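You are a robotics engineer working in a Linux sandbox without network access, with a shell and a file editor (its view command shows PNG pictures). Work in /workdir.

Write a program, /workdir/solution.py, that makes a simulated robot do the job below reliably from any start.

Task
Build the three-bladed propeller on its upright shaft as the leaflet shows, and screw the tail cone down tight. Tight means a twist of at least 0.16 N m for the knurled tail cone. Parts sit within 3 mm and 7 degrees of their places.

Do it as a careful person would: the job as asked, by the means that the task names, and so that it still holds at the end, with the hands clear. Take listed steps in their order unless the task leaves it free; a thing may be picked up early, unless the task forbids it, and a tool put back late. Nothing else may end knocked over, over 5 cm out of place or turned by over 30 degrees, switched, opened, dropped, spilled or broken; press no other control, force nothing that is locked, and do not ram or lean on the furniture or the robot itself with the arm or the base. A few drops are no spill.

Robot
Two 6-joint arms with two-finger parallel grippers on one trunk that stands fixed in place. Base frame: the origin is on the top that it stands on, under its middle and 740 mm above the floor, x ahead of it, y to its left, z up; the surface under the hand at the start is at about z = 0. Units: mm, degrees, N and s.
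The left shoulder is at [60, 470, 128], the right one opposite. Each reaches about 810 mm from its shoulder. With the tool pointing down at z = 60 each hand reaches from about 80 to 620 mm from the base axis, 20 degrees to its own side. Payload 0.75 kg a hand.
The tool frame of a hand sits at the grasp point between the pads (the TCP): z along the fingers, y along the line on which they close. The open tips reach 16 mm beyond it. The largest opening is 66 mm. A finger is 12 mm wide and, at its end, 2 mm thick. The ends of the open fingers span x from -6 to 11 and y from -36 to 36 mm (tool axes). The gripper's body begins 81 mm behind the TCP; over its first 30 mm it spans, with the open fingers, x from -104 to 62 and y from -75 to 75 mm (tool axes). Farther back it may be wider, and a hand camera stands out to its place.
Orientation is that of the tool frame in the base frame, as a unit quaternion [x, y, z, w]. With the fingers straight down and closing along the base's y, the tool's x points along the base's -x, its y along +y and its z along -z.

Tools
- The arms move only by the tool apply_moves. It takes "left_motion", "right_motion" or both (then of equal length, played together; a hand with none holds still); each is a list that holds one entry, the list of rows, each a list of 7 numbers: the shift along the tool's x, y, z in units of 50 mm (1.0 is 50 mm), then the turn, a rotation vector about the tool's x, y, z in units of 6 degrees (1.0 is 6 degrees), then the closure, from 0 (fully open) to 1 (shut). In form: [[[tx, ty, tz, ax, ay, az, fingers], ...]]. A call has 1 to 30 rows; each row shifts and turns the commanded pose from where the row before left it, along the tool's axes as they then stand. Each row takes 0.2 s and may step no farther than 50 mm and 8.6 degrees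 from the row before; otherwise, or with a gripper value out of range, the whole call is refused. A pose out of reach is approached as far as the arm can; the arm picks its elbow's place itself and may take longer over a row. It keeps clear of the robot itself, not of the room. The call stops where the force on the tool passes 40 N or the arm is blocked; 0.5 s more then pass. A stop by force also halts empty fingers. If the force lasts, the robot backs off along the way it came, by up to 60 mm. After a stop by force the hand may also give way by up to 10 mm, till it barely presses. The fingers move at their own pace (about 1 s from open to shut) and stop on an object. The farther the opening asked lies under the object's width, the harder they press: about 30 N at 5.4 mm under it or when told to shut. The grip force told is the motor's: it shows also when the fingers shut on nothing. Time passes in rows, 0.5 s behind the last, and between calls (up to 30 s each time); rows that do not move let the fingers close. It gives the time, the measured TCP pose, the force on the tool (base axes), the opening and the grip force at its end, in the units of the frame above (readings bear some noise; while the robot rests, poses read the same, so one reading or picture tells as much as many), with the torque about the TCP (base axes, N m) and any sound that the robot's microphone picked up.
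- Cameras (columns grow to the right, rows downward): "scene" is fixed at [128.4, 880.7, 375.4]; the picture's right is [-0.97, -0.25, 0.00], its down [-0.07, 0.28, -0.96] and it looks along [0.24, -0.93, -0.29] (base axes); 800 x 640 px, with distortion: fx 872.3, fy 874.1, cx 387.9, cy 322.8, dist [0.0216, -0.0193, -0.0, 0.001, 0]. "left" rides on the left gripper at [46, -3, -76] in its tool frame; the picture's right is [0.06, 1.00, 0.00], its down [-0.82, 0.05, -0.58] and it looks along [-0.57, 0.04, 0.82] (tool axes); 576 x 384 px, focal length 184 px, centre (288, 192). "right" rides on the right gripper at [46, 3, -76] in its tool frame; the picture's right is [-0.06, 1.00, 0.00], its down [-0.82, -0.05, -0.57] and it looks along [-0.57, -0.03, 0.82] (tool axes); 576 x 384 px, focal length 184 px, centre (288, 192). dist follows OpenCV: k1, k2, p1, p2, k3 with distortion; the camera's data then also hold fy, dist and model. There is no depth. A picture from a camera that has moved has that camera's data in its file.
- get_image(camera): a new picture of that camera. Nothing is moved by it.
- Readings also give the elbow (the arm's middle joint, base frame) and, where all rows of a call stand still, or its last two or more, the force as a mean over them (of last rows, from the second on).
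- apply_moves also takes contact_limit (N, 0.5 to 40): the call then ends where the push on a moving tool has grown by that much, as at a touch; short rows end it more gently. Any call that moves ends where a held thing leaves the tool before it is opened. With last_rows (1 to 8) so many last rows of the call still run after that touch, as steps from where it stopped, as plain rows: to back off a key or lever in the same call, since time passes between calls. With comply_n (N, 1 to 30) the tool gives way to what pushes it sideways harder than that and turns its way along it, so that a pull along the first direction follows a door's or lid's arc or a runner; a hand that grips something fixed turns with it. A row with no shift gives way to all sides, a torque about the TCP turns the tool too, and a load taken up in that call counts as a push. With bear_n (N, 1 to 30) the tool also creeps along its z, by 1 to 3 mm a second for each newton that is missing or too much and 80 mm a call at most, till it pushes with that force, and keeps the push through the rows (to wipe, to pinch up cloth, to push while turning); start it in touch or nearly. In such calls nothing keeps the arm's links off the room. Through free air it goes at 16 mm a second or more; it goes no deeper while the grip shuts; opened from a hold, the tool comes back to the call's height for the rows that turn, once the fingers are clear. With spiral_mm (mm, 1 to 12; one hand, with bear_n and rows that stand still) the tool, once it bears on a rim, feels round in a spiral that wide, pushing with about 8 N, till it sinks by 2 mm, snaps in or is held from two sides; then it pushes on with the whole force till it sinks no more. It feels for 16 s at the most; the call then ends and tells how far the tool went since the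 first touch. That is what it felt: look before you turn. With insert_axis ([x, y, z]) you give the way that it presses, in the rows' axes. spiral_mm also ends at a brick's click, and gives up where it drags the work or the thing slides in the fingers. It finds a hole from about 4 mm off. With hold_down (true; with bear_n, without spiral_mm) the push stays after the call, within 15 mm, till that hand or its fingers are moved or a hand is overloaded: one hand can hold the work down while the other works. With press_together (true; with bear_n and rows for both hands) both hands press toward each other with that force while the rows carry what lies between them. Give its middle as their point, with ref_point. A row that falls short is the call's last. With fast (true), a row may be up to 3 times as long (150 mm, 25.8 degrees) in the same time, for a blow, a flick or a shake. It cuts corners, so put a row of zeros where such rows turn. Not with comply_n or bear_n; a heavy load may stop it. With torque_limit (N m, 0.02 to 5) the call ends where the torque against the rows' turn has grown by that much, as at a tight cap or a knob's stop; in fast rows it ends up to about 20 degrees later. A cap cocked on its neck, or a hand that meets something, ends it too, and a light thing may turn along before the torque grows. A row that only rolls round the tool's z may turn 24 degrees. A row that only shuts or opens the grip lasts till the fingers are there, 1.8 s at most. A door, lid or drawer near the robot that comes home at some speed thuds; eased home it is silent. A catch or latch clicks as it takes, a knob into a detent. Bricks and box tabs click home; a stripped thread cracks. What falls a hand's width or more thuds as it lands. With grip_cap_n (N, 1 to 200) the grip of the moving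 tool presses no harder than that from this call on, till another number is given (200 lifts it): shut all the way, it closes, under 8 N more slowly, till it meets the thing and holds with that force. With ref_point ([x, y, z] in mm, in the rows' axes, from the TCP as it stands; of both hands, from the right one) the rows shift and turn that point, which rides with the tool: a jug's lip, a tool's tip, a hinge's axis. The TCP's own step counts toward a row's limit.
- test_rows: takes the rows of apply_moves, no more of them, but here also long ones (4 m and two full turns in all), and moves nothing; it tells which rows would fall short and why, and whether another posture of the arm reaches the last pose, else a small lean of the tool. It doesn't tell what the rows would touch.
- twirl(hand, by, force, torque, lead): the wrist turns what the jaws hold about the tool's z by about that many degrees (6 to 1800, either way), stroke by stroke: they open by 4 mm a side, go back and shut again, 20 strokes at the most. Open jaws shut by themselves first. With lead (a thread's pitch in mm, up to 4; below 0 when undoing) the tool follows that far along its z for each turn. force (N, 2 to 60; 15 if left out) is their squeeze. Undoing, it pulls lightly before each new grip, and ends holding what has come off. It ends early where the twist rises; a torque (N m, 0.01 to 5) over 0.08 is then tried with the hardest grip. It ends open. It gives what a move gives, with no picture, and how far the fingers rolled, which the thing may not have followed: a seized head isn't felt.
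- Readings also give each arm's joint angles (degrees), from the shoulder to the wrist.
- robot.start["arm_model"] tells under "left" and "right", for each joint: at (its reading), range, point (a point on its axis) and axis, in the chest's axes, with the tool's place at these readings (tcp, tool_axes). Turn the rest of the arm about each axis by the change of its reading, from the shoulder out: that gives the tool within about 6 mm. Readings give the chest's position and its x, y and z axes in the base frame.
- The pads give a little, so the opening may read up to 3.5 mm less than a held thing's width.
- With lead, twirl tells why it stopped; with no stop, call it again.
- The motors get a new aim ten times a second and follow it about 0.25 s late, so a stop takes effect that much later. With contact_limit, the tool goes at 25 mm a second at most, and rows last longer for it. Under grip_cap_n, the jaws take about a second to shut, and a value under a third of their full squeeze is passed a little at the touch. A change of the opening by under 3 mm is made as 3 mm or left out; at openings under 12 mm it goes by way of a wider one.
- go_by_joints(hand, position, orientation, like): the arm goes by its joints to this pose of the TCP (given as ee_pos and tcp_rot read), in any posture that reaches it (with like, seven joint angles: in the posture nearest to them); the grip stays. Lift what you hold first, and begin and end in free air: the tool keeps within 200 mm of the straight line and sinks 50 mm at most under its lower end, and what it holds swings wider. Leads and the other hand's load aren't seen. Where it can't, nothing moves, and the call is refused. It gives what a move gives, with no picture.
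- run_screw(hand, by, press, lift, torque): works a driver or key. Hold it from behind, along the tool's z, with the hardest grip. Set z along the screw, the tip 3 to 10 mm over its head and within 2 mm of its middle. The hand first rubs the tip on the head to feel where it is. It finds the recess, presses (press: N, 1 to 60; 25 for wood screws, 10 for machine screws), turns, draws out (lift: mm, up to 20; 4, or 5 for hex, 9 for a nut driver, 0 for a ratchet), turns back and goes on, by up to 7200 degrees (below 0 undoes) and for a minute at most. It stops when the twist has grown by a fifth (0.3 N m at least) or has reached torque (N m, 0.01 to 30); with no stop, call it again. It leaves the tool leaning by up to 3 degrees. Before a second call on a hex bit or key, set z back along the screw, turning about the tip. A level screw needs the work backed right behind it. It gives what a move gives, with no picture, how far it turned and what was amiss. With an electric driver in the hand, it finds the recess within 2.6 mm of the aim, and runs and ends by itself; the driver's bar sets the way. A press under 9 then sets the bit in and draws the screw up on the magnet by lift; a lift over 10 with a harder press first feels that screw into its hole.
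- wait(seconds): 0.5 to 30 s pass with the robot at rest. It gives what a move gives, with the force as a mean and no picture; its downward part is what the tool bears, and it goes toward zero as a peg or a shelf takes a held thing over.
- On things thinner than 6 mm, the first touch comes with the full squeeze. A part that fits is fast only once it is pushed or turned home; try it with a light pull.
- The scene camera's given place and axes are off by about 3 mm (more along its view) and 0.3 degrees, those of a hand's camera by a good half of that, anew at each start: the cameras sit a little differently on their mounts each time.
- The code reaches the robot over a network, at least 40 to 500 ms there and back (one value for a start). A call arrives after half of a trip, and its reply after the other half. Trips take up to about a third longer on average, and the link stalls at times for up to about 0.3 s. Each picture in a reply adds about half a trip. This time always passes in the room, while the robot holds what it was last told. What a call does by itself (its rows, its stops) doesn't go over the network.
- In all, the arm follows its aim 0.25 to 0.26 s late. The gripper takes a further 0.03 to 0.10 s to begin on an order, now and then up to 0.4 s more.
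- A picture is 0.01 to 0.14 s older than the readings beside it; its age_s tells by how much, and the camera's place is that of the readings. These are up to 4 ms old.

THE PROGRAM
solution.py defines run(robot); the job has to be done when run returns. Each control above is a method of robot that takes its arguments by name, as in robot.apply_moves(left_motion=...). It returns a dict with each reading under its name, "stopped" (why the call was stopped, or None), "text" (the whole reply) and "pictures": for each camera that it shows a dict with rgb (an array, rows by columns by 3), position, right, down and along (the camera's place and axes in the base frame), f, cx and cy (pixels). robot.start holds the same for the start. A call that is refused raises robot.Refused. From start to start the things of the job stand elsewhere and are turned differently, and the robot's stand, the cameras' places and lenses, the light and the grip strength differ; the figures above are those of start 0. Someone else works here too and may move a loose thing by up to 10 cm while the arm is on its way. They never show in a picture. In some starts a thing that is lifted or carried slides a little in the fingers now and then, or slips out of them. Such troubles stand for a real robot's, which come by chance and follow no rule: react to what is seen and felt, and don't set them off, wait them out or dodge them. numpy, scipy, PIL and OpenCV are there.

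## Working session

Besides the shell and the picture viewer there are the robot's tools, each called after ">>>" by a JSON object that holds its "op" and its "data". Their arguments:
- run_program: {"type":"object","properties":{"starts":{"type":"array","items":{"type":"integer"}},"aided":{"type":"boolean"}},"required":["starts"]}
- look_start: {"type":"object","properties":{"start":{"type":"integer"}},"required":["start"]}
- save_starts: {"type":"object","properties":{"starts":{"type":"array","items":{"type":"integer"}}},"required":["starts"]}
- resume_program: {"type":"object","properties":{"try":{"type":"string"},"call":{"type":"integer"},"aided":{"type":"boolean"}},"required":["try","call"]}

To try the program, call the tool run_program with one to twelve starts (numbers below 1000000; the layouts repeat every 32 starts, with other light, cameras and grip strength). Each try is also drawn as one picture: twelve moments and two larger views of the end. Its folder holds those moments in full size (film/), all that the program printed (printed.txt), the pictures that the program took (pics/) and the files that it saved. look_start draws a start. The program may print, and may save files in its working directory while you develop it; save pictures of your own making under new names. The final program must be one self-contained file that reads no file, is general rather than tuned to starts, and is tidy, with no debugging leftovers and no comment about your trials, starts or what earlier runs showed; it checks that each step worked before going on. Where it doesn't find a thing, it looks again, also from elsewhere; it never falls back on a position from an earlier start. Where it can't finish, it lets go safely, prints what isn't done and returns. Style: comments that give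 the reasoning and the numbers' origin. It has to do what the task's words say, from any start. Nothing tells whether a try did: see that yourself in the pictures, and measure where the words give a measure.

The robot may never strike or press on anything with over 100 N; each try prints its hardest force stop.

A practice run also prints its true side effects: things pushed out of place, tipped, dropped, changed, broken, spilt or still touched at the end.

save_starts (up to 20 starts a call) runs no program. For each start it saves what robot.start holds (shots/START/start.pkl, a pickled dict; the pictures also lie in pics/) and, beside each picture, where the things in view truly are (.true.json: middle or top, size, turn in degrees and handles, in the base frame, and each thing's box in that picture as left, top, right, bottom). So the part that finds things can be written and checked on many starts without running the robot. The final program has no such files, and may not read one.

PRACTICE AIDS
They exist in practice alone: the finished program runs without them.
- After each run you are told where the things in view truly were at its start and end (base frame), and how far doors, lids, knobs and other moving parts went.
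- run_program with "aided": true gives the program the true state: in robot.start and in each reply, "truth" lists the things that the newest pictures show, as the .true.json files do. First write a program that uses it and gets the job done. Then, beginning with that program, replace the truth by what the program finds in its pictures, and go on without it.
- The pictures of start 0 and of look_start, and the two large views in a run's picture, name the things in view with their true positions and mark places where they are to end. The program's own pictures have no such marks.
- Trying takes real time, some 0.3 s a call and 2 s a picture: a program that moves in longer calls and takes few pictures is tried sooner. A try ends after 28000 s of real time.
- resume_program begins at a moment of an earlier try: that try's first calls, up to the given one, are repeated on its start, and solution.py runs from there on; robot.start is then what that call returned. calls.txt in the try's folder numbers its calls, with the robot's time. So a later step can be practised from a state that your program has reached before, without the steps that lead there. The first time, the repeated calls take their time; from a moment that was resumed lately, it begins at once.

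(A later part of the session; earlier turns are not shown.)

View /workdir/pics/ends049.png

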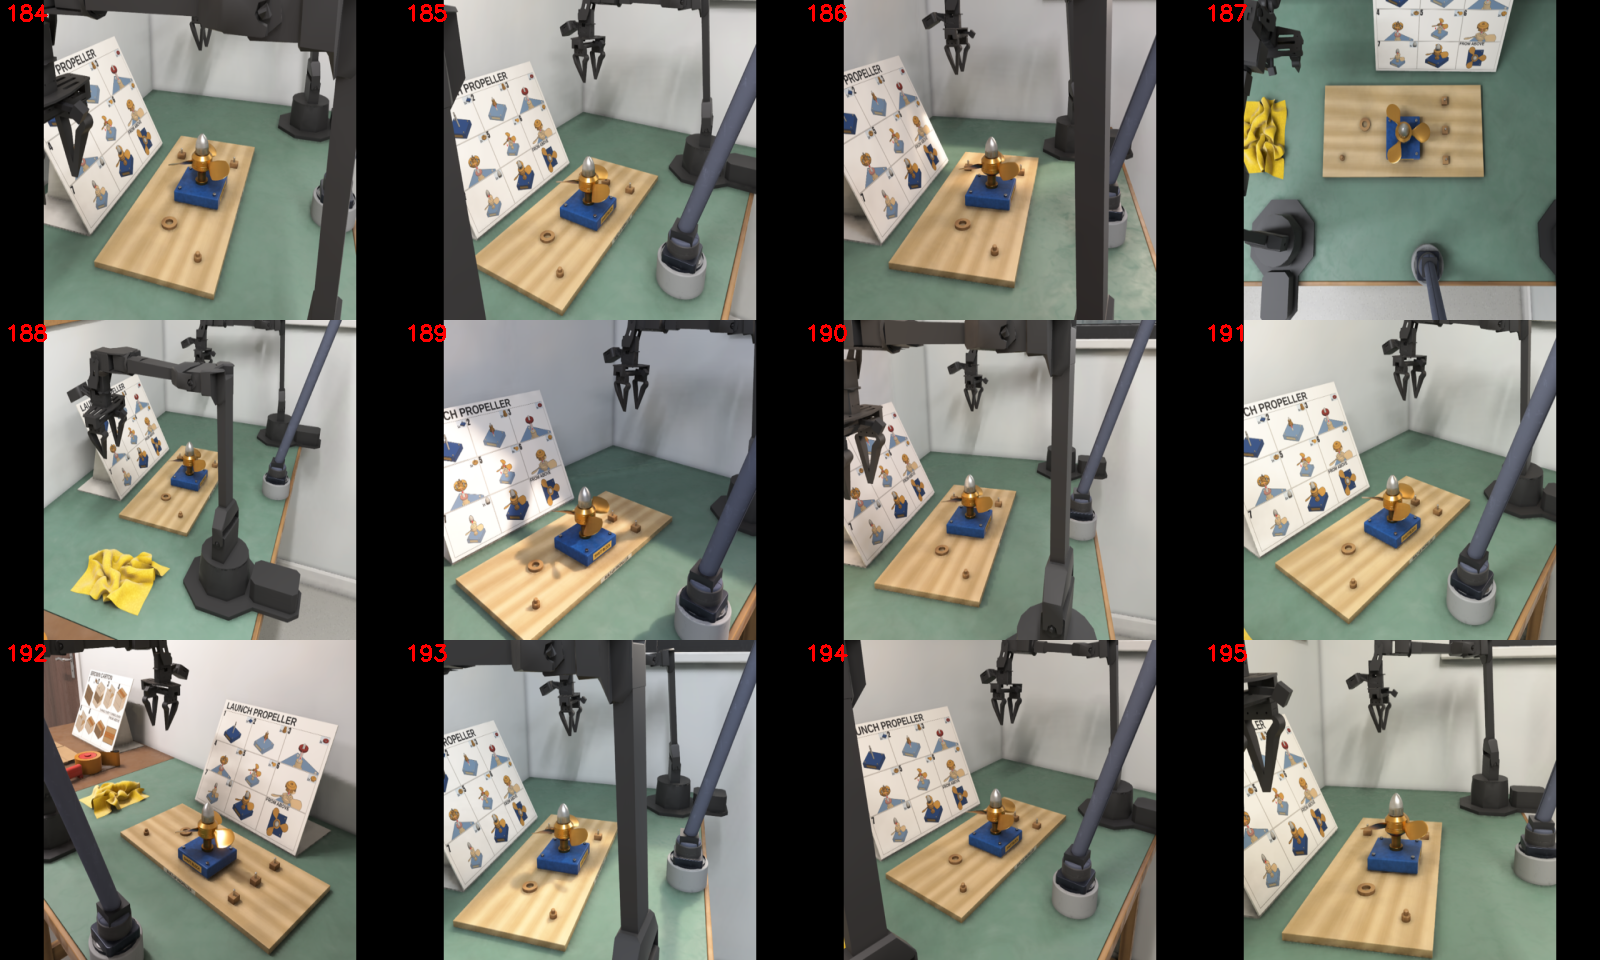

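>>> {"op": "run_program", "data": {"starts": [196,197,198,199,200,201,202,203,204,205,206,207]}}

```text
start 196: the program ran to its end; ended at 857 s after 518 calls; force stops 0; side effects: none; picture: runs/050_start196/film.png
truly, at the start (base frame, mm): flanged stern bearing middle [258.0, 209.0, 20.0], turned -8.0 degrees; red thrust washer middle [220.0, 130.0, 22.0], turned -90.0 degrees; dowelled hub half middle [435.0, -79.0, 18.0], turned -107.0 degrees; propeller vane middle [131.0, -184.0, 6.0], turned -25.0 degrees; propeller vane middle [151.0, 111.0, 13.0], turned 173.0 degrees; propeller vane middle [373.0, -247.0, 30.0], turned -90.0 degrees; toothed hub half middle [392.0, 91.0, 22.0], turned 12.0 degrees; knurled tail cone middle [369.0, -161.0, 26.0], turned 125.0 degrees; blue shaft block middle [270.0, -75.0, 64.0], turned -90.0 degrees; propeller board middle [295.0, -75.0, 18.0], turned -90.0 degrees; yellow duster middle [279.0, 406.0, 13.0], its own corners [[166.0, 330.0, 1.0], [383.0, 336.0, 1.0], [379.0, 491.0, 1.0], [178.0, 490.0, 1.0]], 40% lying open; propeller leaflet middle [578.0, -105.0, 133.0], turned -90.0 degrees
truly, at the end (base frame, mm): flanged stern bearing middle [270.0, -75.0, 52.0], turned -137.0 degrees; red thrust washer middle [270.0, -75.0, 68.0], turned -21.0 degrees; dowelled hub half middle [270.0, -75.0, 81.0], turned -91.0 degrees; propeller vane middle [270.0, -122.0, 85.0], turned -90.0 degrees; propeller vane middle [230.0, -51.0, 85.0], turned 149.0 degrees; propeller vane middle [311.0, -52.0, 85.0], turned 29.0 degrees; toothed hub half middle [270.0, -75.0, 92.0], turned -90.0 degrees; knurled tail cone middle [270.0, -75.0, 122.0], turned 12.0 degrees; yellow duster middle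 [279.0, 406.0, 13.0], its own corners [[166.0, 330.0, 1.0], [383.0, 336.0, 1.0], [379.0, 491.0, 1.0], [178.0, 490.0, 1.0]], 40% lying open; propeller leaflet middle [578.0, -105.0, 133.0], turned -90.0 degrees; red tape gun middle [294.0, 679.0, 29.0], turned 10.0 degrees; propeller board middle [295.0, -75.0, 18.0], turned -90.0 degrees; blue shaft block middle [270.0, -75.0, 64.0], turned -90.0 degrees
The propeller is built and its tail cone is tight.

start 197: the program ran to its end; ended at 1213 s after 618 calls; force stops 0; side effects: none; picture: runs/050_start197/film.png
truly, at the start (base frame, mm): flanged stern bearing middle [363.0, 224.0, 26.0], turned 176.0 degrees; red thrust washer middle [270.0, 180.0, 22.0], turned -90.0 degrees; dowelled hub half middle [360.0, 105.0, 29.0], turned -90.0 degrees; propeller vane middle [241.0, -275.0, 15.0], turned -2.0 degrees; propeller vane middle [219.0, 58.0, 17.0], turned -86.0 degrees; propeller vane middle [394.0, -222.0, 18.0], turned 81.0 degrees; toothed hub half middle [462.0, -15.0, 22.0], turned -19.0 degrees; knurled tail cone middle [491.0, -93.0, 14.0], turned -86.0 degrees; blue shaft block middle [320.0, -25.0, 64.0], turned -90.0 degrees; propeller board middle [345.0, -25.0, 18.0], turned -90.0 degrees; propeller leaflet middle [630.0, -32.0, 133.0], turned -90.0 degrees; yellow duster middle [328.0, 456.0, 13.0], its own corners [[216.0, 380.0, 1.0], [433.0, 386.0, 1.0], [429.0, 541.0, 1.0], [228.0, 540.0, 1.0]], 40% lying open
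truly, at the end (base frame, mm): flanged stern bearing middle [320.0, -25.0, 52.0], turned 148.0 degrees; dowelled hub half middle [320.0, -25.0, 81.0], turned -91.0 degrees; propeller vane middle [362.0, -2.0, 85.0], turned 27.0 degrees; propeller vane middle [320.0, -72.0, 85.0], turned -90.0 degrees; propeller vane middle [279.0, -1.0, 85.0], turned 150.0 degrees; toothed hub half middle [320.0, -25.0, 92.0], turned 29.0 degrees; knurled tail cone middle [320.0, -25.0, 122.0], turned 157.0 degrees; yellow duster middle [328.0, 456.0, 13.0], its own corners [[216.0, 380.0, 1.0], [433.0, 386.0, 1.0], [429.0, 541.0, 1.0], [228.0, 540.0, 1.0]], 40% lying open; red tape gun middle [344.0, 729.0, 29.0], turned 10.0 degrees; propeller leaflet middle [630.0, -32.0, 133.0], turned -90.0 degrees; blue shaft block middle [320.0, -25.0, 64.0], turned -90.0 degrees; propeller board middle [345.0, -25.0, 18.0], turned -90.0 degrees
Starting over on a part: stopped in row 8 (right hand): the held thing left the tool
Starting over on a part: the fingers do not get round the cone
The propeller is built and its tail cone is tight.

start 198: the program ran to its end; ended at 878 s after 537 calls; force stops 0; side effects: none; picture: runs/050_start198/film.png
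truly, at the start (base frame, mm): flanged stern bearing middle [297.0, 342.0, 26.0], turned 5.0 degrees; red thrust washer middle [270.0, 280.0, 22.0], turned -90.0 degrees; dowelled hub half middle [464.0, 301.0, 23.0], turned -101.0 degrees; propeller vane middle [194.0, -86.0, 9.0], turned 64.0 degrees; propeller vane middle [336.0, -152.0, 18.0], turned -106.0 degrees; propeller vane middle [451.0, -118.0, 18.0], turned 72.0 degrees; toothed hub half middle [484.0, 30.0, 18.0], turned -2.0 degrees; knurled tail cone middle [418.0, 155.0, 26.0], turned -79.0 degrees; blue shaft block middle [320.0, 75.0, 64.0], turned -90.0 degrees; propeller board middle [345.0, 75.0, 18.0], turned -90.0 degrees; propeller leaflet middle [628.0, 93.0, 133.0], turned -92.0 degrees; yellow duster middle [329.0, 556.0, 13.0], its own corners [[216.0, 480.0, 1.0], [433.0, 486.0, 1.0], [429.0, 641.0, 1.0], [228.0, 640.0, 1.0]], 40% lying open
truly, at the end (base frame, mm): flanged stern bearing middle [321.0, 75.0, 52.0], turned -25.0 degrees; dowelled hub half middle [321.0, 75.0, 81.0], turned -90.0 degrees; propeller vane middle [280.0, 99.0, 85.0], turned 149.0 degrees; propeller vane middle [361.0, 99.0, 85.0], turned 31.0 degrees; propeller vane middle [320.0, 28.0, 85.0], turned -91.0 degrees; toothed hub half middle [321.0, 75.0, 92.0], turned -90.0 degrees; knurled tail cone middle [320.0, 75.0, 122.0], turned -105.0 degrees; yellow duster middle [329.0, 556.0, 13.0], its own corners [[216.0, 480.0, 1.0], [433.0, 486.0, 1.0], [429.0, 641.0, 1.0], [228.0, 640.0, 1.0]], 40% lying open; propeller leaflet middle [628.0, 93.0, 133.0], turned -92.0 degrees; blue shaft block middle [320.0, 75.0, 64.0], turned -90.0 degrees; propeller board middle [345.0, 75.0, 18.0], turned -90.0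 degrees
The propeller is built and its tail cone is tight.

start 199: the program ran to its end; ended at 813 s after 497 calls; force stops 0; side effects: none; picture: runs/050_start199/film.png
truly, at the start (base frame, mm): flanged stern bearing middle [349.0, 305.0, 26.0], turned -47.0 degrees; red thrust washer middle [270.0, 280.0, 22.0], turned -90.0 degrees; dowelled hub half middle [420.0, 119.0, 23.0], turned -2.0 degrees; propeller vane middle [204.0, -167.0, 13.0], turned -140.0 degrees; propeller vane middle [345.0, -118.0, 18.0], turned 75.0 degrees; propeller vane middle [347.0, -29.0, 18.0], turned -176.0 degrees; toothed hub half middle [485.0, 46.0, 18.0], turned -72.0 degrees; knurled tail cone middle [427.0, 256.0, 26.0], turned -65.0 degrees; blue shaft block middle [320.0, 75.0, 64.0], turned -90.0 degrees; propeller board middle [345.0, 75.0, 18.0], turned -90.0 degrees; propeller leaflet middle [630.0, 63.0, 133.0], turned -90.0 degrees; yellow duster middle [328.0, 556.0, 13.0], its own corners [[216.0, 480.0, 1.0], [433.0, 486.0, 1.0], [429.0, 641.0, 1.0], [228.0, 640.0, 1.0]], 40% lying open
truly, at the end (base frame, mm): flanged stern bearing middle [321.0, 75.0, 52.0], turned -70.0 degrees; dowelled hub half middle [321.0, 75.0, 81.0], turned 30.0 degrees; propeller vane middle [362.0, 98.0, 85.0], turned 28.0 degrees; propeller vane middle [321.0, 28.0, 85.0], turned -90.0 degrees; propeller vane middle [280.0, 98.0, 85.0], turned 151.0 degrees; toothed hub half middle [321.0, 75.0, 92.0], turned -90.0 degrees; knurled tail cone middle [321.0, 75.0, 122.0], turned -81.0 degrees; yellow duster middle [328.0, 556.0, 13.0], its own corners [[216.0, 480.0, 1.0], [433.0, 486.0, 1.0], [429.0, 641.0, 1.0], [228.0, 640.0, 1.0]], 40%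 lying open; blue shaft block middle [321.0, 75.0, 64.0], turned -90.0 degrees; propeller board middle [346.0, 75.0, 18.0], turned -90.0 degrees; propeller leaflet middle [630.0, 63.0, 133.0], turned -90.0 degrees
The propeller is built and its tail cone is tight.

start 200: the program ran to its end; ended at 1025 s after 569 calls; force stops 0; side effects: none; picture: runs/050_start200/film.png
truly, at the start (base frame, mm): flanged stern bearing middle [234.0, 284.0, 14.0], turned -1.0 degrees; red thrust washer middle [270.0, 180.0, 22.0], turned -90.0 degrees; dowelled hub half middle [366.0, 110.0, 29.0], turned -41.0 degrees; propeller vane middle [197.0, 52.0, 10.0], turned 62.0 degrees; propeller vane middle [343.0, -197.0, 30.0], turned -90.0 degrees; propeller vane middle [465.0, 152.0, 15.0], turned 20.0 degrees; toothed hub half middle [360.0, 190.0, 22.0], turned -90.0 degrees; knurled tail cone middle [492.0, 31.0, 14.0], turned 112.0 degrees; blue shaft block middle [320.0, -25.0, 64.0], turned -90.0 degrees; propeller board middle [345.0, -25.0, 18.0], turned -90.0 degrees; yellow duster middle [328.0, 456.0, 13.0], its own corners [[216.0, 380.0, 1.0], [433.0, 386.0, 1.0], [429.0, 541.0, 1.0], [228.0, 540.0, 1.0]], 40% lying open; propeller leaflet middle [625.0, -25.0, 133.0], turned -90.0 degrees
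truly, at the end (base frame, mm): flanged stern bearing middle [320.0, -25.0, 52.0], turned -96.0 degrees; dowelled hub half middle [320.0, -25.0, 81.0], turned 29.0 degrees; propeller vane middle [361.0, -2.0, 85.0], turned 29.0 degrees; propeller vane middle [280.0, -1.0, 85.0], turned 149.0 degrees; propeller vane middle [319.0, -72.0, 85.0], turned -92.0 degrees; toothed hub half middle [320.0, -25.0, 92.0], turned -91.0 degrees; knurled tail cone middle [320.0, -25.0, 122.0], turned -142.0 degrees; yellow duster middle [328.0, 456.0, 13.0], its own corners [[216.0, 380.0, 1.0], [433.0, 386.0, 1.0], [429.0, 541.0, 1.0], [228.0, 540.0, 1.0]], 40% lying open; red tape gun middle [344.0, 729.0, 29.0], turned 10.0 degrees; propeller leaflet middle [625.0, -25.0, 133.0], turned -90.0 degrees; blue shaft block middle [320.0, -25.0, 64.0], turned -90.0 degrees; propeller board middle [345.0, -25.0, 18.0], turned -90.0 degrees
Starting over on a part: the fingers do not get round the cone
The propeller is built and its tail cone is tight.

start 201: the program ran to its end; ended at 977 s after 543 calls; force stops 0; side effects: none; picture: runs/050_start201/film.png
truly, at the start (base frame, mm): flanged stern bearing middle [254.0, 163.0, 26.0], turned 177.0 degrees; red thrust washer middle [270.0, 280.0, 22.0], turned -90.0 degrees; dowelled hub half middle [467.0, 262.0, 23.0], turned 161.0 degrees; propeller vane middle [181.0, -62.0, 6.0], turned 1.0 degrees; propeller vane middle [343.0, -97.0, 30.0], turned -90.0 degrees; propeller vane middle [425.0, 84.0, 18.0], turned 106.0 degrees; toothed hub half middle [360.0, 290.0, 22.0], turned -90.0 degrees; knurled tail cone middle [512.0, 185.0, 14.0], turned -9.0 degrees; blue shaft block middle [320.0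, 75.0, 64.0], turned -90.0 degrees; propeller board middle [345.0, 75.0, 18.0], turned -90.0 degrees; propeller leaflet middle [625.0, 75.0, 133.0], turned -90.0 degrees; yellow duster middle [328.0, 556.0, 13.0], its own corners [[216.0, 480.0, 1.0], [433.0, 486.0, 1.0], [429.0, 641.0, 1.0], [228.0, 640.0, 1.0]], 40% lying open
truly, at the end (base frame, mm): flanged stern bearing middle [320.0, 75.0, 52.0], turned 165.0 degrees; red thrust washer middle [321.0, 74.0, 68.0], turned -101.0 degrees; dowelled hub half middle [320.0, 74.0, 81.0], turned 150.0 degrees; propeller vane middle [361.0, 98.0, 85.0], turned 30.0 degrees; propeller vane middle [320.0, 28.0, 85.0], turned -90.0 degrees; propeller vane middle [280.0, 98.0, 85.0], turned 150.0 degrees; toothed hub half middle [320.0, 74.0, 92.0], turned -90.0 degrees; knurled tail cone middle [320.0, 74.0, 122.0], turned -13.0 degrees; yellow duster middle [328.0, 556.0, 13.0], its own corners [[216.0, 480.0, 1.0], [433.0, 486.0, 1.0], [429.0, 641.0, 1.0], [228.0, 640.0, 1.0]], 40% lying open; propeller leaflet middle [625.0, 75.0, 133.0], turned -90.0 degrees; blue shaft block middle [320.0, 74.0, 64.0], turned -90.0 degrees; propeller board middle [345.0, 75.0, 18.0], turned -90.0 degrees
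Starting over on a part: the bearing is not where it was
The propeller is built and its tail cone is tight.

start 202: the program ran to its end; ended at 914 s after 563 calls; force stops 0; side effects: none; picture: runs/050_start202/film.png
truly, at the start (base frame, mm): flanged stern bearing middle [311.0, 337.0, 26.0], turned -41.0 degrees; red thrust washer middle [270.0, 280.0, 22.0], turned -90.0 degrees; dowelled hub half middle [481.0, 146.0, 19.0], turned 104.0 degrees; propeller vane middle [207.0, -92.0, 12.0], turned 60.0 degrees; propeller vane middle [321.0, -97.0, 21.0], turned 19.0 degrees; propeller vane middle [464.0, 37.0, 17.0], turned 52.0 degrees; toothed hub half middle [438.0, 305.0, 22.0], turned -45.0 degrees; knurled tail cone middle [346.0, 272.0, 26.0], turned 159.0 degrees; blue shaft block middle [320.0, 75.0, 64.0], turned -90.0 degrees; propeller board middle [345.0, 75.0, 18.0], turned -90.0 degrees; propeller leaflet middle [626.0, 93.0, 133.0], turned -89.0 degrees; yellow duster middle [329.0, 556.0, 13.0], its own corners [[216.0, 480.0, 1.0], [433.0, 486.0, 1.0], [429.0, 641.0, 1.0], [228.0, 640.0, 1.0]], 40% lying open
truly, at the end (base frame, mm): flanged stern bearing middle [320.0, 75.0, 52.0], turned -69.0 degrees; red thrust washer middle [320.0, 75.0, 68.0], turned -100.0 degrees; dowelled hub half middle [320.0, 75.0, 81.0], turned -89.0 degrees; propeller vane middle [279.0, 98.0, 85.0], turned 151.0 degrees; propeller vane middle [320.0, 28.0, 85.0], turned -90.0 degrees; propeller vane middle [360.0, 99.0, 85.0], turned 31.0 degrees; toothed hub half middle [320.0, 75.0, 92.0], turned -90.0 degrees; knurled tail cone middle [320.0, 75.0, 122.0], turned -141.0 degrees; yellow duster middle [329.0, 556.0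, 13.0], its own corners [[216.0, 480.0, 1.0], [433.0, 486.0, 1.0], [429.0, 641.0, 1.0], [228.0, 640.0, 1.0]], 40% lying open; propeller leaflet middle [626.0, 93.0, 133.0], turned -89.0 degrees; blue shaft block middle [320.0, 75.0, 64.0], turned -90.0 degrees; propeller board middle [345.0, 75.0, 18.0], turned -90.0 degrees
Starting over on a part: the toothed half is not where it was
Starting over on a part: stopped in row 5 (left hand): the held thing left the tool
The propeller is built and its tail cone is tight.

start 203: the program ran to its end; ended at 1086 s after 625 calls; force stops 0; side effects: none; picture: runs/050_start203/film.png
truly, at the start (base frame, mm): flanged stern bearing middle [197.0, 42.0, 26.0], turned -96.0 degrees; red thrust washer middle [220.0, 130.0, 22.0], turned -90.0 degrees; dowelled hub half middle [308.0, 81.0, 27.0], turned -90.0 degrees; propeller vane middle [243.0, -259.0, 18.0], turned -6.0 degrees; propeller vane middle [394.0, 179.0, 18.0], turned 53.0 degrees; propeller vane middle [398.0, -244.0, 18.0], turned -108.0 degrees; toothed hub half middle [370.0, -59.0, 22.0], turned 90.0 degrees; knurled tail cone middle [379.0, 56.0, 26.0], turned -163.0 degrees; blue shaft block middle [270.0, -75.0, 64.0], turned -90.0 degrees; propeller board middle [295.0, -75.0, 18.0], turned -90.0 degrees; propeller leaflet middle [561.0, 0.0, 133.0], turned -88.0 degrees; yellow duster middle [278.0, 406.0, 13.0], its own corners [[166.0, 330.0, 1.0], [383.0, 336.0, 1.0], [379.0, 491.0, 1.0], [178.0, 490.0, 1.0]], 40% lying open
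truly, at the end (base frame, mm): flanged stern bearing middle [270.0, -75.0, 52.0], turned -106.0 degrees; red thrust washer middle [270.0, -74.0, 68.0], turned 5.0 degrees; dowelled hub half middle [270.0, -74.0, 81.0], turned 29.0 degrees; propeller vane middle [311.0, -52.0, 85.0], turned 29.0 degrees; propeller vane middle [269.0, -121.0, 85.0], turned -91.0 degrees; propeller vane middle [230.0, -51.0, 85.0], turned 150.0 degrees; toothed hub half middle [270.0, -74.0, 92.0], turned 149.0 degrees; knurled tail cone middle [270.0, -75.0, 122.0], turned 24.0 degrees; yellow duster middle [278.0, 406.0, 13.0], its own corners [[166.0, 330.0, 1.0], [383.0, 336.0, 1.0], [379.0, 491.0, 1.0], [178.0, 490.0, 1.0]], 40% lying open; propeller board middle [295.0, -75.0, 18.0], turned -90.0 degrees; blue shaft block middle [270.0, -75.0, 64.0], turned -90.0 degrees; propeller leaflet middle [561.0, 0.0, 133.0], turned -88.0 degrees
Starting over on a part: stopped in row 21 (left hand): the held thing left the tool
Starting over on a part: stopped in row 9 (left hand): the held thing left the tool
The propeller is built and its tail cone is tight.

start 204: the program ran to its end; ended at 986 s after 559 calls; force stops 0; side effects: none; picture: runs/050_start204/film.png
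truly, at the start (base frame, mm): flanged stern bearing middle [396.0, 208.0, 26.0], turned -147.0 degrees; red thrust washer middle [270.0, 180.0, 22.0], turned -90.0 degrees; dowelled hub half middle [421.0, 42.0, 23.0], turned 76.0 degrees; propeller vane middle [216.0, -238.0, 14.0], turned -38.0 degrees; propeller vane middle [342.0, -204.0, 18.0], turned -52.0 degrees; propeller vane middle [486.0, -167.0, 10.0], turned -106.0 degrees; toothed hub half middle [478.0, -50.0, 20.0], turned -162.0 degrees; knurled tail cone middle [407.0, 151.0, 26.0], turned -166.0 degrees; blue shaft block middle [320.0, -25.0, 64.0], turned -90.0 degrees; propeller board middle [345.0, -25.0, 18.0], turned -90.0 degrees; propeller leaflet middle [628.0, -28.0, 133.0], turned -90.0 degrees
truly, at the end (base frame, mm): flanged stern bearing middle [320.0, -24.0, 52.0], turned -142.0 degrees; dowelled hub half middle [320.0, -24.0, 81.0], turned 29.0 degrees; propeller vane middle [320.0, -71.0, 85.0], turned -90.0 degrees; propeller vane middle [280.0, 0.0, 85.0], turned 149.0 degrees; propeller vane middle [361.0, -1.0, 85.0], turned 30.0 degrees; toothed hub half middle [320.0, -24.0, 92.0], turned 150.0 degrees; knurled tail cone middle [320.0, -24.0, 122.0], turned -125.0 degrees; yellow duster middle [328.0, 456.0, 13.0], its own corners [[216.0, 380.0, 1.0], [433.0, 386.0, 1.0], [429.0, 541.0, 1.0], [228.0, 540.0, 1.0]], 40% lying open; red tape gun middle [344.0, 729.0, 29.0], turned 10.0 degrees; propeller leaflet middle [628.0, -28.0, 133.0], turned -90.0 degrees; blue shaft block middle [320.0, -24.0, 64.0], turned -90.0 degrees; propeller board middle [345.0, -24.0, 18.0], turned -90.0 degrees
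Starting over on a part: the bearing is not where it was
The propeller is built and its tail cone is tight.

start 205: the program ran to its end; ended at 1121 s after 678 calls; force stops 0; side effects: none; picture: runs/050_start205/film.png
truly, at the start (base frame, mm): flanged stern bearing middle [304.0, 338.0, 26.0], turned -63.0 degrees; red thrust washer middle [270.0, 280.0, 22.0], turned -90.0 degrees; dowelled hub half middle [430.0, 166.0, 23.0], turned 6.0 degrees; propeller vane middle [221.0, 104.0, 16.0], turned -96.0 degrees; propeller vane middle [332.0, -132.0, 18.0], turned 83.0 degrees; propeller vane middle [431.0, 63.0, 18.0], turned 177.0 degrees; toothed hub half middle [443.0, 294.0, 22.0], turned -161.0 degrees; knurled tail cone middle [377.0, 308.0, 26.0], turned 90.0 degrees; yellow duster middle [329.0, 556.0, 13.0], its own corners [[216.0, 480.0, 1.0], [433.0, 486.0, 1.0], [429.0, 641.0, 1.0], [228.0, 640.0, 1.0]], 40% lying open; blue shaft block middle [320.0, 75.0, 64.0], turned -90.0 degrees; propeller board middle [345.0, 75.0, 18.0], turned -90.0 degrees; propeller leaflet middle [611.0, 86.0, 133.0], turned -94.0 degrees
truly, at the end (base frame, mm): flanged stern bearing middle [321.0, 75.0, 52.0], turned -91.0 degrees; red thrust washer middle [320.0, 75.0, 68.0], turned -108.0 degrees; dowelled hub half middle [320.0, 74.0, 81.0], turned 31.0 degrees; propeller vane middle [321.0, 28.0, 85.0], turned -90.0 degrees; propeller vane middle [361.0, 98.0, 85.0], turned 31.0 degrees; propeller vane middle [280.0, 97.0, 85.0], turned 151.0 degrees; toothed hub half middle [320.0, 74.0, 92.0], turned 150.0 degrees; knurled tail cone middle [320.0, 75.0, 122.0], turned -101.0 degrees; yellow duster middle [329.0, 556.0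, 13.0], its own corners [[216.0, 480.0, 1.0], [433.0, 486.0, 1.0], [429.0, 641.0, 1.0], [228.0, 640.0, 1.0]], 40% lying open; propeller leaflet middle [611.0, 86.0, 133.0], turned -94.0 degrees; blue shaft block middle [320.0, 75.0, 64.0], turned -90.0 degrees; propeller board middle [345.0, 75.0, 18.0], turned -90.0 degrees
Starting over on a part: stopped in row 9 (left hand): the held thing left the tool
Starting over on a part: the dowelled half lay upside down
Starting over on a part: stopped in row 7 (left hand): the held thing left the tool
Starting over on a part: stopped in row 6 (left hand): the held thing left the tool
The propeller is built and its tail cone is tight.

start 206: the program ran to its end; ended at 980 s after 530 calls; force stops 0; side effects: none; picture: runs/050_start206/film.png
truly, at the start (base frame, mm): flanged stern bearing middle [342.0, -24.0, 26.0], turned 75.0 degrees; red thrust washer middle [270.0, 280.0, 22.0], turned -90.0 degrees; dowelled hub half middle [454.0, -14.0, 23.0], turned 38.0 degrees; propeller vane middle [298.0, -107.0, 18.0], turned 168.0 degrees; propeller vane middle [376.0, -200.0, 16.0], turned -167.0 degrees; propeller vane middle [452.0, 160.0, 15.0], turned -177.0 degrees; toothed hub half middle [461.0, 82.0, 22.0], turned -96.0 degrees; knurled tail cone middle [440.0, 250.0, 26.0], turned -86.0 degrees; blue shaft block middle [320.0, 75.0, 64.0], turned -90.0 degrees; propeller board middle [345.0, 75.0, 18.0], turned -90.0 degrees; propeller leaflet middle [616.0, 183.0, 133.0], turned -89.0 degrees
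truly, at the end (base frame, mm): flanged stern bearing middle [321.0, 74.0, 52.0], turned 82.0 degrees; dowelled hub half middle [321.0, 74.0, 81.0], turned 30.0 degrees; propeller vane middle [321.0, 27.0, 85.0], turned -89.0 degrees; propeller vane middle [362.0, 98.0, 85.0], turned 31.0 degrees; propeller vane middle [281.0, 98.0, 85.0], turned 148.0 degrees; toothed hub half middle [321.0, 74.0, 92.0], turned -90.0 degrees; knurled tail cone middle [321.0, 74.0, 122.0], turned -77.0 degrees; yellow duster middle [329.0, 556.0, 13.0], its own corners [[216.0, 480.0, 1.0], [433.0, 486.0, 1.0], [429.0, 641.0, 1.0], [228.0, 640.0, 1.0]], 40% lying open; propeller leaflet middle [616.0, 183.0, 133.0], turned -89.0 degrees; blue shaft block middle [321.0, 74.0, 64.0], turned -90.0 degrees; propeller board middle [346.0, 74.0, 18.0], turned -90.0 degrees
The propeller is built and its tail cone is tight.

start 207: the program ran to its end; ended at 866 s after 478 calls; force stops 0; side effects: none; picture: runs/050_start207/film.png
truly, at the start (base frame, mm): flanged stern bearing middle [228.0, 231.0, 26.0], turned -29.0 degrees; red thrust washer middle [270.0, 180.0, 22.0], turned -90.0 degrees; dowelled hub half middle [436.0, -39.0, 23.0], turned 54.0 degrees; propeller vane middle [191.0, -243.0, 6.0], turned 107.0 degrees; propeller vane middle [343.0, -197.0, 30.0], turned -90.0 degrees; propeller vane middle [440.0, 48.0, 18.0], turned 154.0 degrees; toothed hub half middle [478.0, 198.0, 18.0], turned -7.0 degrees; knurled tail cone middle [417.0, 131.0, 26.0], turned 98.0 degrees; blue shaft block middle [320.0, -25.0, 64.0], turned -90.0 degrees; propeller board middle [345.0, -25.0, 18.0], turned -90.0 degrees; propeller leaflet middle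 [621.0, -33.0, 133.0], turned -91.0 degrees; yellow duster middle [328.0, 456.0, 13.0], its own corners [[216.0, 380.0, 1.0], [433.0, 386.0, 1.0], [429.0, 541.0, 1.0], [228.0, 540.0, 1.0]], 40% lying open
truly, at the end (base frame, mm): flanged stern bearing middle [321.0, -24.0, 52.0], turned -38.0 degrees; dowelled hub half middle [321.0, -24.0, 81.0], turned 31.0 degrees; propeller vane middle [361.0, 0.0, 85.0], turned 31.0 degrees; propeller vane middle [321.0, -71.0, 85.0], turned -90.0 degrees; propeller vane middle [280.0, -1.0, 85.0], turned 151.0 degrees; toothed hub half middle [320.0, -24.0, 92.0], turned -90.0 degrees; knurled tail cone middle [321.0, -24.0, 122.0], turned -152.0 degrees; yellow duster middle [328.0, 456.0, 13.0], its own corners [[216.0, 380.0, 1.0], [433.0, 386.0, 1.0], [429.0, 541.0, 1.0], [228.0, 540.0, 1.0]], 40% lying open; propeller leaflet middle [621.0, -33.0, 133.0], turned -91.0 degrees; blue shaft block middle [321.0, -24.0, 64.0], turned -90.0 degrees; propeller board middle [345.0, -24.0, 18.0], turned -90.0 degrees
The propeller is built and its tail cone is tight.
```

```bash
cd /workdir
cmp solution.py bak/solution_049.py
```

```text
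(no output)
```

>>> {"op": "run_program", "data": {"starts": [208,209,210,211,212,213,214,215]}}

```text
start 208: the program ran to its end; ended at 853 s after 443 calls; force stops 0; side effects: none; picture: runs/051_start208/film.png
truly, at the start (base frame, mm): flanged stern bearing middle [264.0, 223.0, 26.0], turned -171.0 degrees; red thrust washer middle [270.0, 280.0, 22.0], turned -90.0 degrees; dowelled hub half middle [424.0, 141.0, 23.0], turned 115.0 degrees; propeller vane middle [173.0, 65.0, 6.0], turned 75.0 degrees; propeller vane middle [316.0, -198.0, 16.0], turned -170.0 degrees; propeller vane middle [441.0, -15.0, 18.0], turned -36.0 degrees; toothed hub half middle [382.0, 300.0, 22.0], turned -157.0 degrees; knurled tail cone middle [484.0, 235.0, 16.0], turned -160.0 degrees; blue shaft block middle [320.0, 75.0, 64.0], turned -90.0 degrees; propeller board middle [345.0, 75.0, 18.0], turned -90.0 degrees; yellow duster middle [329.0, 556.0, 13.0], its own corners [[216.0, 480.0, 1.0], [433.0, 486.0, 1.0], [429.0, 641.0, 1.0], [228.0, 640.0, 1.0]], 40% lying open; propeller leaflet middle [626.0, 86.0, 133.0], turned -89.0 degrees
truly, at the end (base frame, mm): flanged stern bearing middle [320.0, 75.0, 52.0], turned 180.0 degrees; dowelled hub half middle [321.0, 75.0, 81.0], turned 150.0 degrees; propeller vane middle [280.0, 98.0, 85.0], turned 151.0 degrees; propeller vane middle [361.0, 98.0, 85.0], turned 30.0 degrees; propeller vane middle [320.0, 28.0, 85.0], turned -91.0 degrees; toothed hub half middle [321.0, 75.0, 92.0], turned 150.0 degrees; knurled tail cone middle [320.0, 75.0, 122.0], turned -99.0 degrees; yellow duster middle [329.0, 556.0, 13.0], its own corners [[216.0, 480.0, 1.0], [433.0, 486.0, 1.0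], [429.0, 641.0, 1.0], [228.0, 640.0, 1.0]], 40% lying open; propeller leaflet middle [626.0, 86.0, 133.0], turned -89.0 degrees; blue shaft block middle [320.0, 75.0, 64.0], turned -90.0 degrees; propeller board middle [345.0, 75.0, 18.0], turned -90.0 degrees
The propeller is built and its tail cone is tight.

start 209: the program ran to its end; ended at 931 s after 488 calls; force stops 0; side effects: none; picture: runs/051_start209/film.png
truly, at the start (base frame, mm): flanged stern bearing middle [342.0, 275.0, 26.0], turned 98.0 degrees; red thrust washer middle [270.0, 230.0, 22.0], turned -90.0 degrees; dowelled hub half middle [435.0, 105.0, 23.0], turned 81.0 degrees; propeller vane middle [264.0, -189.0, 18.0], turned -104.0 degrees; propeller vane middle [423.0, -242.0, 16.0], turned -28.0 degrees; propeller vane middle [450.0, -146.0, 17.0], turned 2.0 degrees; toothed hub half middle [408.0, 234.0, 22.0], turned 7.0 degrees; knurled tail cone middle [454.0, -33.0, 26.0], turned -45.0 degrees; blue shaft block middle [320.0, 25.0, 64.0], turned -90.0 degrees; propeller board middle [345.0, 25.0, 18.0], turned -90.0 degrees; propeller leaflet middle [621.0, 33.0, 133.0], turned -93.0 degrees; yellow duster middle [329.0, 506.0, 13.0], its own corners [[216.0, 430.0, 1.0], [433.0, 436.0, 1.0], [429.0, 591.0, 1.0], [228.0, 590.0, 1.0]], 40% lying open
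truly, at the end (base frame, mm): flanged stern bearing middle [320.0, 25.0, 52.0], turned 77.0 degrees; dowelled hub half middle [320.0, 25.0, 81.0], turned 150.0 degrees; propeller vane middle [320.0, -22.0, 85.0], turned -90.0 degrees; propeller vane middle [361.0, 48.0, 85.0], turned 30.0 degrees; propeller vane middle [280.0, 48.0, 85.0], turned 150.0 degrees; toothed hub half middle [320.0, 25.0, 92.0], turned 30.0 degrees; knurled tail cone middle [320.0, 25.0, 122.0], turned -155.0 degrees; yellow duster middle [329.0, 506.0, 13.0], its own corners [[216.0, 430.0, 1.0], [433.0, 436.0, 1.0], [429.0, 591.0, 1.0], [228.0, 590.0, 1.0]], 40% lying open; red tape gun middle [344.0, 779.0, 29.0], turned 10.0 degrees; propeller leaflet middle [621.0, 33.0, 133.0], turned -93.0 degrees; blue shaft block middle [320.0, 25.0, 64.0], turned -90.0 degrees
The propeller is built and its tail cone is tight.

start 210: the program ran to its end; ended at 1158 s after 589 calls; force stops 0; side effects: none; picture: runs/051_start210/film.png
truly, at the start (base frame, mm): flanged stern bearing middle [188.0, 186.0, 14.0], turned -80.0 degrees; red thrust washer middle [270.0, 180.0, 22.0], turned -90.0 degrees; dowelled hub half middle [460.0, 7.0, 23.0], turned 103.0 degrees; propeller vane middle [183.0, -64.0, 6.0], turned -128.0 degrees; propeller vane middle [313.0, -219.0, 18.0], turned 131.0 degrees; propeller vane middle [457.0, -225.0, 18.0], turned 113.0 degrees; toothed hub half middle [402.0, 101.0, 22.0], turned 174.0 degrees; knurled tail cone middle [455.0, -120.0, 26.0], turned -18.0 degrees; blue shaft block middle [320.0, -25.0, 64.0], turned -90.0 degrees; propeller board middle [345.0, -25.0, 18.0], turned -90.0 degrees; propeller leaflet middle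 [613.0, -28.0, 133.0], turned -91.0 degrees; yellow duster middle [329.0, 456.0, 13.0], its own corners [[216.0, 380.0, 1.0], [433.0, 386.0, 1.0], [429.0, 541.0, 1.0], [228.0, 540.0, 1.0]], 40% lying open
truly, at the end (base frame, mm): flanged stern bearing middle [320.0, -25.0, 52.0], turned -40.0 degrees; dowelled hub half middle [320.0, -25.0, 81.0], turned 150.0 degrees; propeller vane middle [320.0, -72.0, 85.0], turned -89.0 degrees; propeller vane middle [361.0, -1.0, 85.0], turned 30.0 degrees; propeller vane middle [279.0, -1.0, 85.0], turned 150.0 degrees; toothed hub half middle [320.0, -25.0, 92.0], turned 150.0 degrees; knurled tail cone middle [320.0, -25.0, 122.0], turned 79.0 degrees; propeller leaflet middle [613.0, -28.0, 133.0], turned -91.0 degrees; blue shaft block middle [320.0, -25.0, 64.0], turned -90.0 degrees; propeller board middle [345.0, -25.0, 18.0], turned -90.0 degrees
Starting over on a part: the fingers missed the bearing
Starting over on a part: stopped in row 7 (left hand): the held thing left the tool
The propeller is built and its tail cone is tight.

start 211: the program ran to its end; ended at 1017 s after 513 calls; force stops 0; side effects: none; picture: runs/051_start211/film.png
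truly, at the start (base frame, mm): flanged stern bearing middle [232.0, 88.0, 26.0], turned 175.0 degrees; red thrust washer middle [270.0, 180.0, 22.0], turned -90.0 degrees; dowelled hub half middle [442.0, -107.0, 23.0], turned 165.0 degrees; propeller vane middle [170.0, -15.0, 6.0], turned 123.0 degrees; propeller vane middle [347.0, -219.0, 18.0], turned -64.0 degrees; propeller vane middle [460.0, -242.0, 17.0], turned 28.0 degrees; toothed hub half middle [442.0, 192.0, 22.0], turned 80.0 degrees; knurled tail cone middle [443.0, -2.0, 26.0], turned 67.0 degrees; blue shaft block middle [320.0, -25.0, 64.0], turned -90.0 degrees; propeller board middle [345.0, -25.0, 18.0], turned -90.0 degrees; propeller leaflet middle [619.0, -10.0, 133.0], turned -89.0 degrees; yellow duster middle [329.0, 456.0, 13.0], its own corners [[216.0, 380.0, 1.0], [433.0, 386.0, 1.0], [429.0, 541.0, 1.0], [228.0, 540.0, 1.0]], 40% lying open
truly, at the end (base frame, mm): flanged stern bearing middle [320.0, -24.0, 52.0], turned -175.0 degrees; red thrust washer middle [321.0, -24.0, 68.0], turned 171.0 degrees; dowelled hub half middle [321.0, -25.0, 81.0], turned 150.0 degrees; propeller vane middle [280.0, -1.0, 85.0], turned 150.0 degrees; propeller vane middle [320.0, -72.0, 85.0], turned -91.0 degrees; propeller vane middle [362.0, -1.0, 85.0], turned 29.0 degrees; toothed hub half middle [321.0, -25.0, 92.0], turned 30.0 degrees; knurled tail cone middle [321.0, -24.0, 122.0], turned -111.0 degrees; yellow duster middle [329.0, 456.0, 13.0], its own corners [[216.0, 380.0, 1.0], [433.0, 386.0, 1.0], [429.0, 541.0, 1.0], [228.0, 540.0, 1.0]], 40% lying open; propeller leaflet middle [619.0, -10.0, 133.0], turned -89.0 degrees; blue shaft block middle [321.0, -24.0, 64.0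], turned -90.0 degrees; propeller board middle [345.0, -25.0, 18.0], turned -90.0 degrees
The propeller is built and its tail cone is tight.

start 212: the program ran to its end; ended at 813 s after 481 calls; force stops 0; side effects: none; picture: runs/051_start212/film.png
truly, at the start (base frame, mm): flanged stern bearing middle [270.0, 105.0, 26.0], turned -90.0 degrees; red thrust washer middle [270.0, 180.0, 22.0], turned -90.0 degrees; dowelled hub half middle [431.0, -33.0, 23.0], turned 158.0 degrees; propeller vane middle [171.0, -32.0, 6.0], turned 106.0 degrees; propeller vane middle [342.0, -230.0, 18.0], turned 167.0 degrees; propeller vane middle [463.0, 75.0, 16.0], turned -8.0 degrees; toothed hub half middle [399.0, 199.0, 22.0], turned -1.0 degrees; knurled tail cone middle [503.0, 159.0, 14.0], turned 8.0 degrees; blue shaft block middle [320.0, -25.0, 64.0], turned -90.0 degrees; propeller board middle [345.0, -25.0, 18.0], turned -90.0 degrees; propeller leaflet middle [621.0, -61.0, 133.0], turned -92.0 degrees; yellow duster middle [328.0, 456.0, 13.0], its own corners [[216.0, 380.0, 1.0], [433.0, 386.0, 1.0], [429.0, 541.0, 1.0], [228.0, 540.0, 1.0]], 40% lying open
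truly, at the end (base frame, mm): flanged stern bearing middle [320.0, -24.0, 52.0], turned -92.0 degrees; propeller vane middle [361.0, -1.0, 85.0], turned 31.0 degrees; propeller vane middle [280.0, -1.0, 85.0], turned 149.0 degrees; propeller vane middle [320.0, -72.0, 85.0], turned -91.0 degrees; knurled tail cone middle [320.0, -25.0, 122.0], turned -17.0 degrees; yellow duster middle [328.0, 456.0, 13.0], its own corners [[216.0, 380.0, 1.0], [433.0, 386.0, 1.0], [429.0, 541.0, 1.0], [228.0, 540.0, 1.0]], 40% lying open; red tape gun middle [344.0, 729.0, 29.0], turned 10.0 degrees; propeller leaflet middle [621.0, -61.0, 133.0], turned -92.0 degrees; blue shaft block middle [320.0, -25.0, 64.0], turned -90.0 degrees; propeller board middle [345.0, -25.0, 18.0], turned -90.0 degrees
The propeller is built and its tail cone is tight.

start 213: the program ran to its end; ended at 1015 s after 512 calls; force stops 0; side effects: none; picture: runs/051_start213/film.png
truly, at the start (base frame, mm): flanged stern bearing middle [362.0, 210.0, 20.0], turned -71.0 degrees; red thrust washer middle [220.0, 130.0, 22.0], turned -90.0 degrees; dowelled hub half middle [435.0, 2.0, 18.0], turned -11.0 degrees; propeller vane middle [123.0, -147.0, 6.0], turned -59.0 degrees; propeller vane middle [293.0, -247.0, 30.0], turned -90.0 degrees; propeller vane middle [410.0, -117.0, 16.0], turned -145.0 degrees; toothed hub half middle [372.0, 102.0, 22.0], turned 164.0 degrees; knurled tail cone middle [444.0, 94.0, 14.0], turned 101.0 degrees; blue shaft block middle [270.0, -75.0, 64.0], turned -90.0 degrees; propeller board middle [295.0, -75.0, 18.0], turned -90.0 degrees; propeller leaflet middle [575.0, -75.0, 133.0], turned -90.0 degrees; yellow duster middle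 [278.0, 406.0, 13.0], its own corners [[166.0, 330.0, 1.0], [383.0, 336.0, 1.0], [379.0, 491.0, 1.0], [178.0, 490.0, 1.0]], 40% lying open
truly, at the end (base frame, mm): flanged stern bearing middle [376.0, 109.0, 46.0], turned -123.0 degrees; red thrust washer middle [220.0, 130.0, 22.0], turned -90.0 degrees; dowelled hub half middle [435.0, 2.0, 18.0], turned -11.0 degrees; propeller vane middle [123.0, -147.0, 6.0], turned -59.0 degrees; propeller vane middle [293.0, -247.0, 30.0], turned -90.0 degrees; propeller vane middle [410.0, -117.0, 15.0], turned -145.0 degrees; toothed hub half middle [372.0, 102.0, 22.0], turned 164.0 degrees; knurled tail cone middle [444.0, 94.0, 14.0], turned 101.0 degrees; yellow duster middle [278.0, 406.0, 13.0], its own corners [[166.0, 330.0, 1.0], [383.0, 336.0, 1.0], [379.0, 491.0, 1.0], [178.0, 490.0, 1.0]], 40% lying open; red tape gun middle [294.0, 679.0, 29.0], turned 10.0 degrees; propeller leaflet middle [575.0, -75.0, 133.0], turned -90.0 degrees; blue shaft block middle [270.0, -75.0, 64.0], turned -90.0 degrees; propeller board middle [295.0, -75.0, 18.0], turned -90.0 degrees
truly, parts that move: brown carton back top flap turns from 90 (shut) to 0 (open) degrees: 0 at the start, 0 to 0 on the way, 0 at the end; brown carton right top flap turns from 90 (shut) to 0 (open) degrees: -0 at the start, -0 to -0 on the way, -0 at the end
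Starting over on a part: stopped in row 9 (left hand): the held thing left the tool
Starting over on a part: the bearing is not where it was
Starting over on a part: no bearing is to be seen
Starting over on a part: the bearing is not where it was
Starting over on a part: the bearing is not where it was
Starting over on a part: the bearing is not where it was
Starting over on a part: no bearing is to be seen
Starting over on a part: no bearing is to be seen
Starting over on a part: no bearing is to be seen
Starting over on a part: no bearing is to be seen
Starting over on a part: no bearing is to be seen
Starting over on a part: no bearing is to be seen
Starting over on a part: no bearing is to be seen
Starting over on a part: no bearing is to be seen
Given up: too many tries for the bearing. Not done: bearing, washer, dowelled half, vane, toothed half, cone

start 214: the program ran to its end; ended at 912 s after 476 calls; force stops 0; side effects: none; picture: runs/051_start214/film.png
truly, at the start (base frame, mm): flanged stern bearing middle [301.0, 204.0, 26.0], turned -157.0 degrees; red thrust washer middle [270.0, 280.0, 22.0], turned -90.0 degrees; dowelled hub half middle [479.0, 291.0, 20.0], turned 27.0 degrees; propeller vane middle [214.0, -164.0, 13.0], turned 11.0 degrees; propeller vane middle [343.0, -97.0, 30.0], turned -90.0 degrees; propeller vane middle [467.0, 24.0, 15.0], turned -12.0 degrees; toothed hub half middle [360.0, 290.0, 22.0], turned -90.0 degrees; knurled tail cone middle [512.0, 174.0, 14.0], turned 2.0 degrees; blue shaft block middle [320.0, 75.0, 64.0], turned -90.0 degrees; propeller board middle [345.0, 75.0, 18.0], turned -90.0 degrees; yellow duster middle [329.0, 556.0, 13.0], its own corners [[216.0, 480.0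, 1.0], [433.0, 486.0, 1.0], [429.0, 641.0, 1.0], [228.0, 640.0, 1.0]], 40% lying open; propeller leaflet middle [625.0, 44.0, 133.0], turned -90.0 degrees
truly, at the end (base frame, mm): flanged stern bearing middle [320.0, 76.0, 52.0], turned -166.0 degrees; dowelled hub half middle [320.0, 75.0, 81.0], turned 31.0 degrees; propeller vane middle [320.0, 29.0, 85.0], turned -90.0 degrees; propeller vane middle [279.0, 99.0, 85.0], turned 150.0 degrees; propeller vane middle [360.0, 99.0, 85.0], turned 30.0 degrees; toothed hub half middle [320.0, 75.0, 92.0], turned -90.0 degrees; knurled tail cone middle [320.0, 76.0, 122.0], turned -1.0 degrees; yellow duster middle [329.0, 556.0, 13.0], its own corners [[216.0, 480.0, 1.0], [433.0, 486.0, 1.0], [429.0, 641.0, 1.0], [228.0, 640.0, 1.0]], 40% lying open; blue shaft block middle [320.0, 76.0, 64.0], turned -90.0 degrees; propeller board middle [345.0, 75.0, 18.0], turned -90.0 degrees; propeller leaflet middle [625.0, 44.0, 133.0], turned -90.0 degrees
Starting over on a part: stopped in row 10 (left hand): the held thing left the tool
The propeller is built and its tail cone is tight.

start 215: the program ran to its end; ended at 943 s after 522 calls; force stops 0; side effects: none; picture: runs/051_start215/film.png
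truly, at the start (base frame, mm): flanged stern bearing middle [296.0, 157.0, 26.0], turned 73.0 degrees; red thrust washer middle [270.0, 230.0, 22.0], turned -90.0 degrees; dowelled hub half middle [436.0, 24.0, 23.0], turned -121.0 degrees; propeller vane middle [204.0, -156.0, 9.0], turned 88.0 degrees; propeller vane middle [343.0, -147.0, 30.0], turned -90.0 degrees; propeller vane middle [416.0, -185.0, 18.0], turned -109.0 degrees; toothed hub half middle [447.0, 249.0, 22.0], turned -176.0 degrees; knurled tail cone middle [451.0, -38.0, 26.0], turned 50.0 degrees; blue shaft block middle [320.0, 25.0, 64.0], turned -90.0 degrees; propeller board middle [345.0, 25.0, 18.0], turned -90.0 degrees; propeller leaflet middle [612.0, 61.0, 133.0], turned -91.0 degrees; yellow duster middle [328.0, 506.0, 13.0], its own corners [[216.0, 430.0, 1.0], [433.0, 436.0, 1.0], [429.0, 591.0, 1.0], [228.0, 590.0, 1.0]], 40% lying open
truly, at the end (base frame, mm): flanged stern bearing middle [321.0, 24.0, 52.0], turned 58.0 degrees; dowelled hub half middle [321.0, 24.0, 81.0], turned -89.0 degrees; propeller vane middle [280.0, 47.0, 85.0], turned 150.0 degrees; propeller vane middle [321.0, -23.0, 85.0], turned -89.0 degrees; propeller vane middle [361.0, 48.0, 85.0], turned 30.0 degrees; toothed hub half middle [321.0, 24.0, 92.0], turned 150.0 degrees; knurled tail cone middle [321.0, 24.0, 122.0], turned -91.0 degrees; yellow duster middle [328.0, 506.0, 13.0], its own corners [[216.0, 430.0, 1.0], [433.0, 436.0, 1.0], [429.0, 591.0, 1.0], [228.0, 590.0, 1.0]], 40% lying open; propeller leaflet middle [612.0, 61.0, 133.0], turned -91.0 degrees; red tape gun middle [344.0, 779.0, 29.0], turned 10.0 degrees; blue shaft block middle [321.0, 24.0, 64.0], turned -90.0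 degrees
The propeller is built and its tail cone is tight.
```

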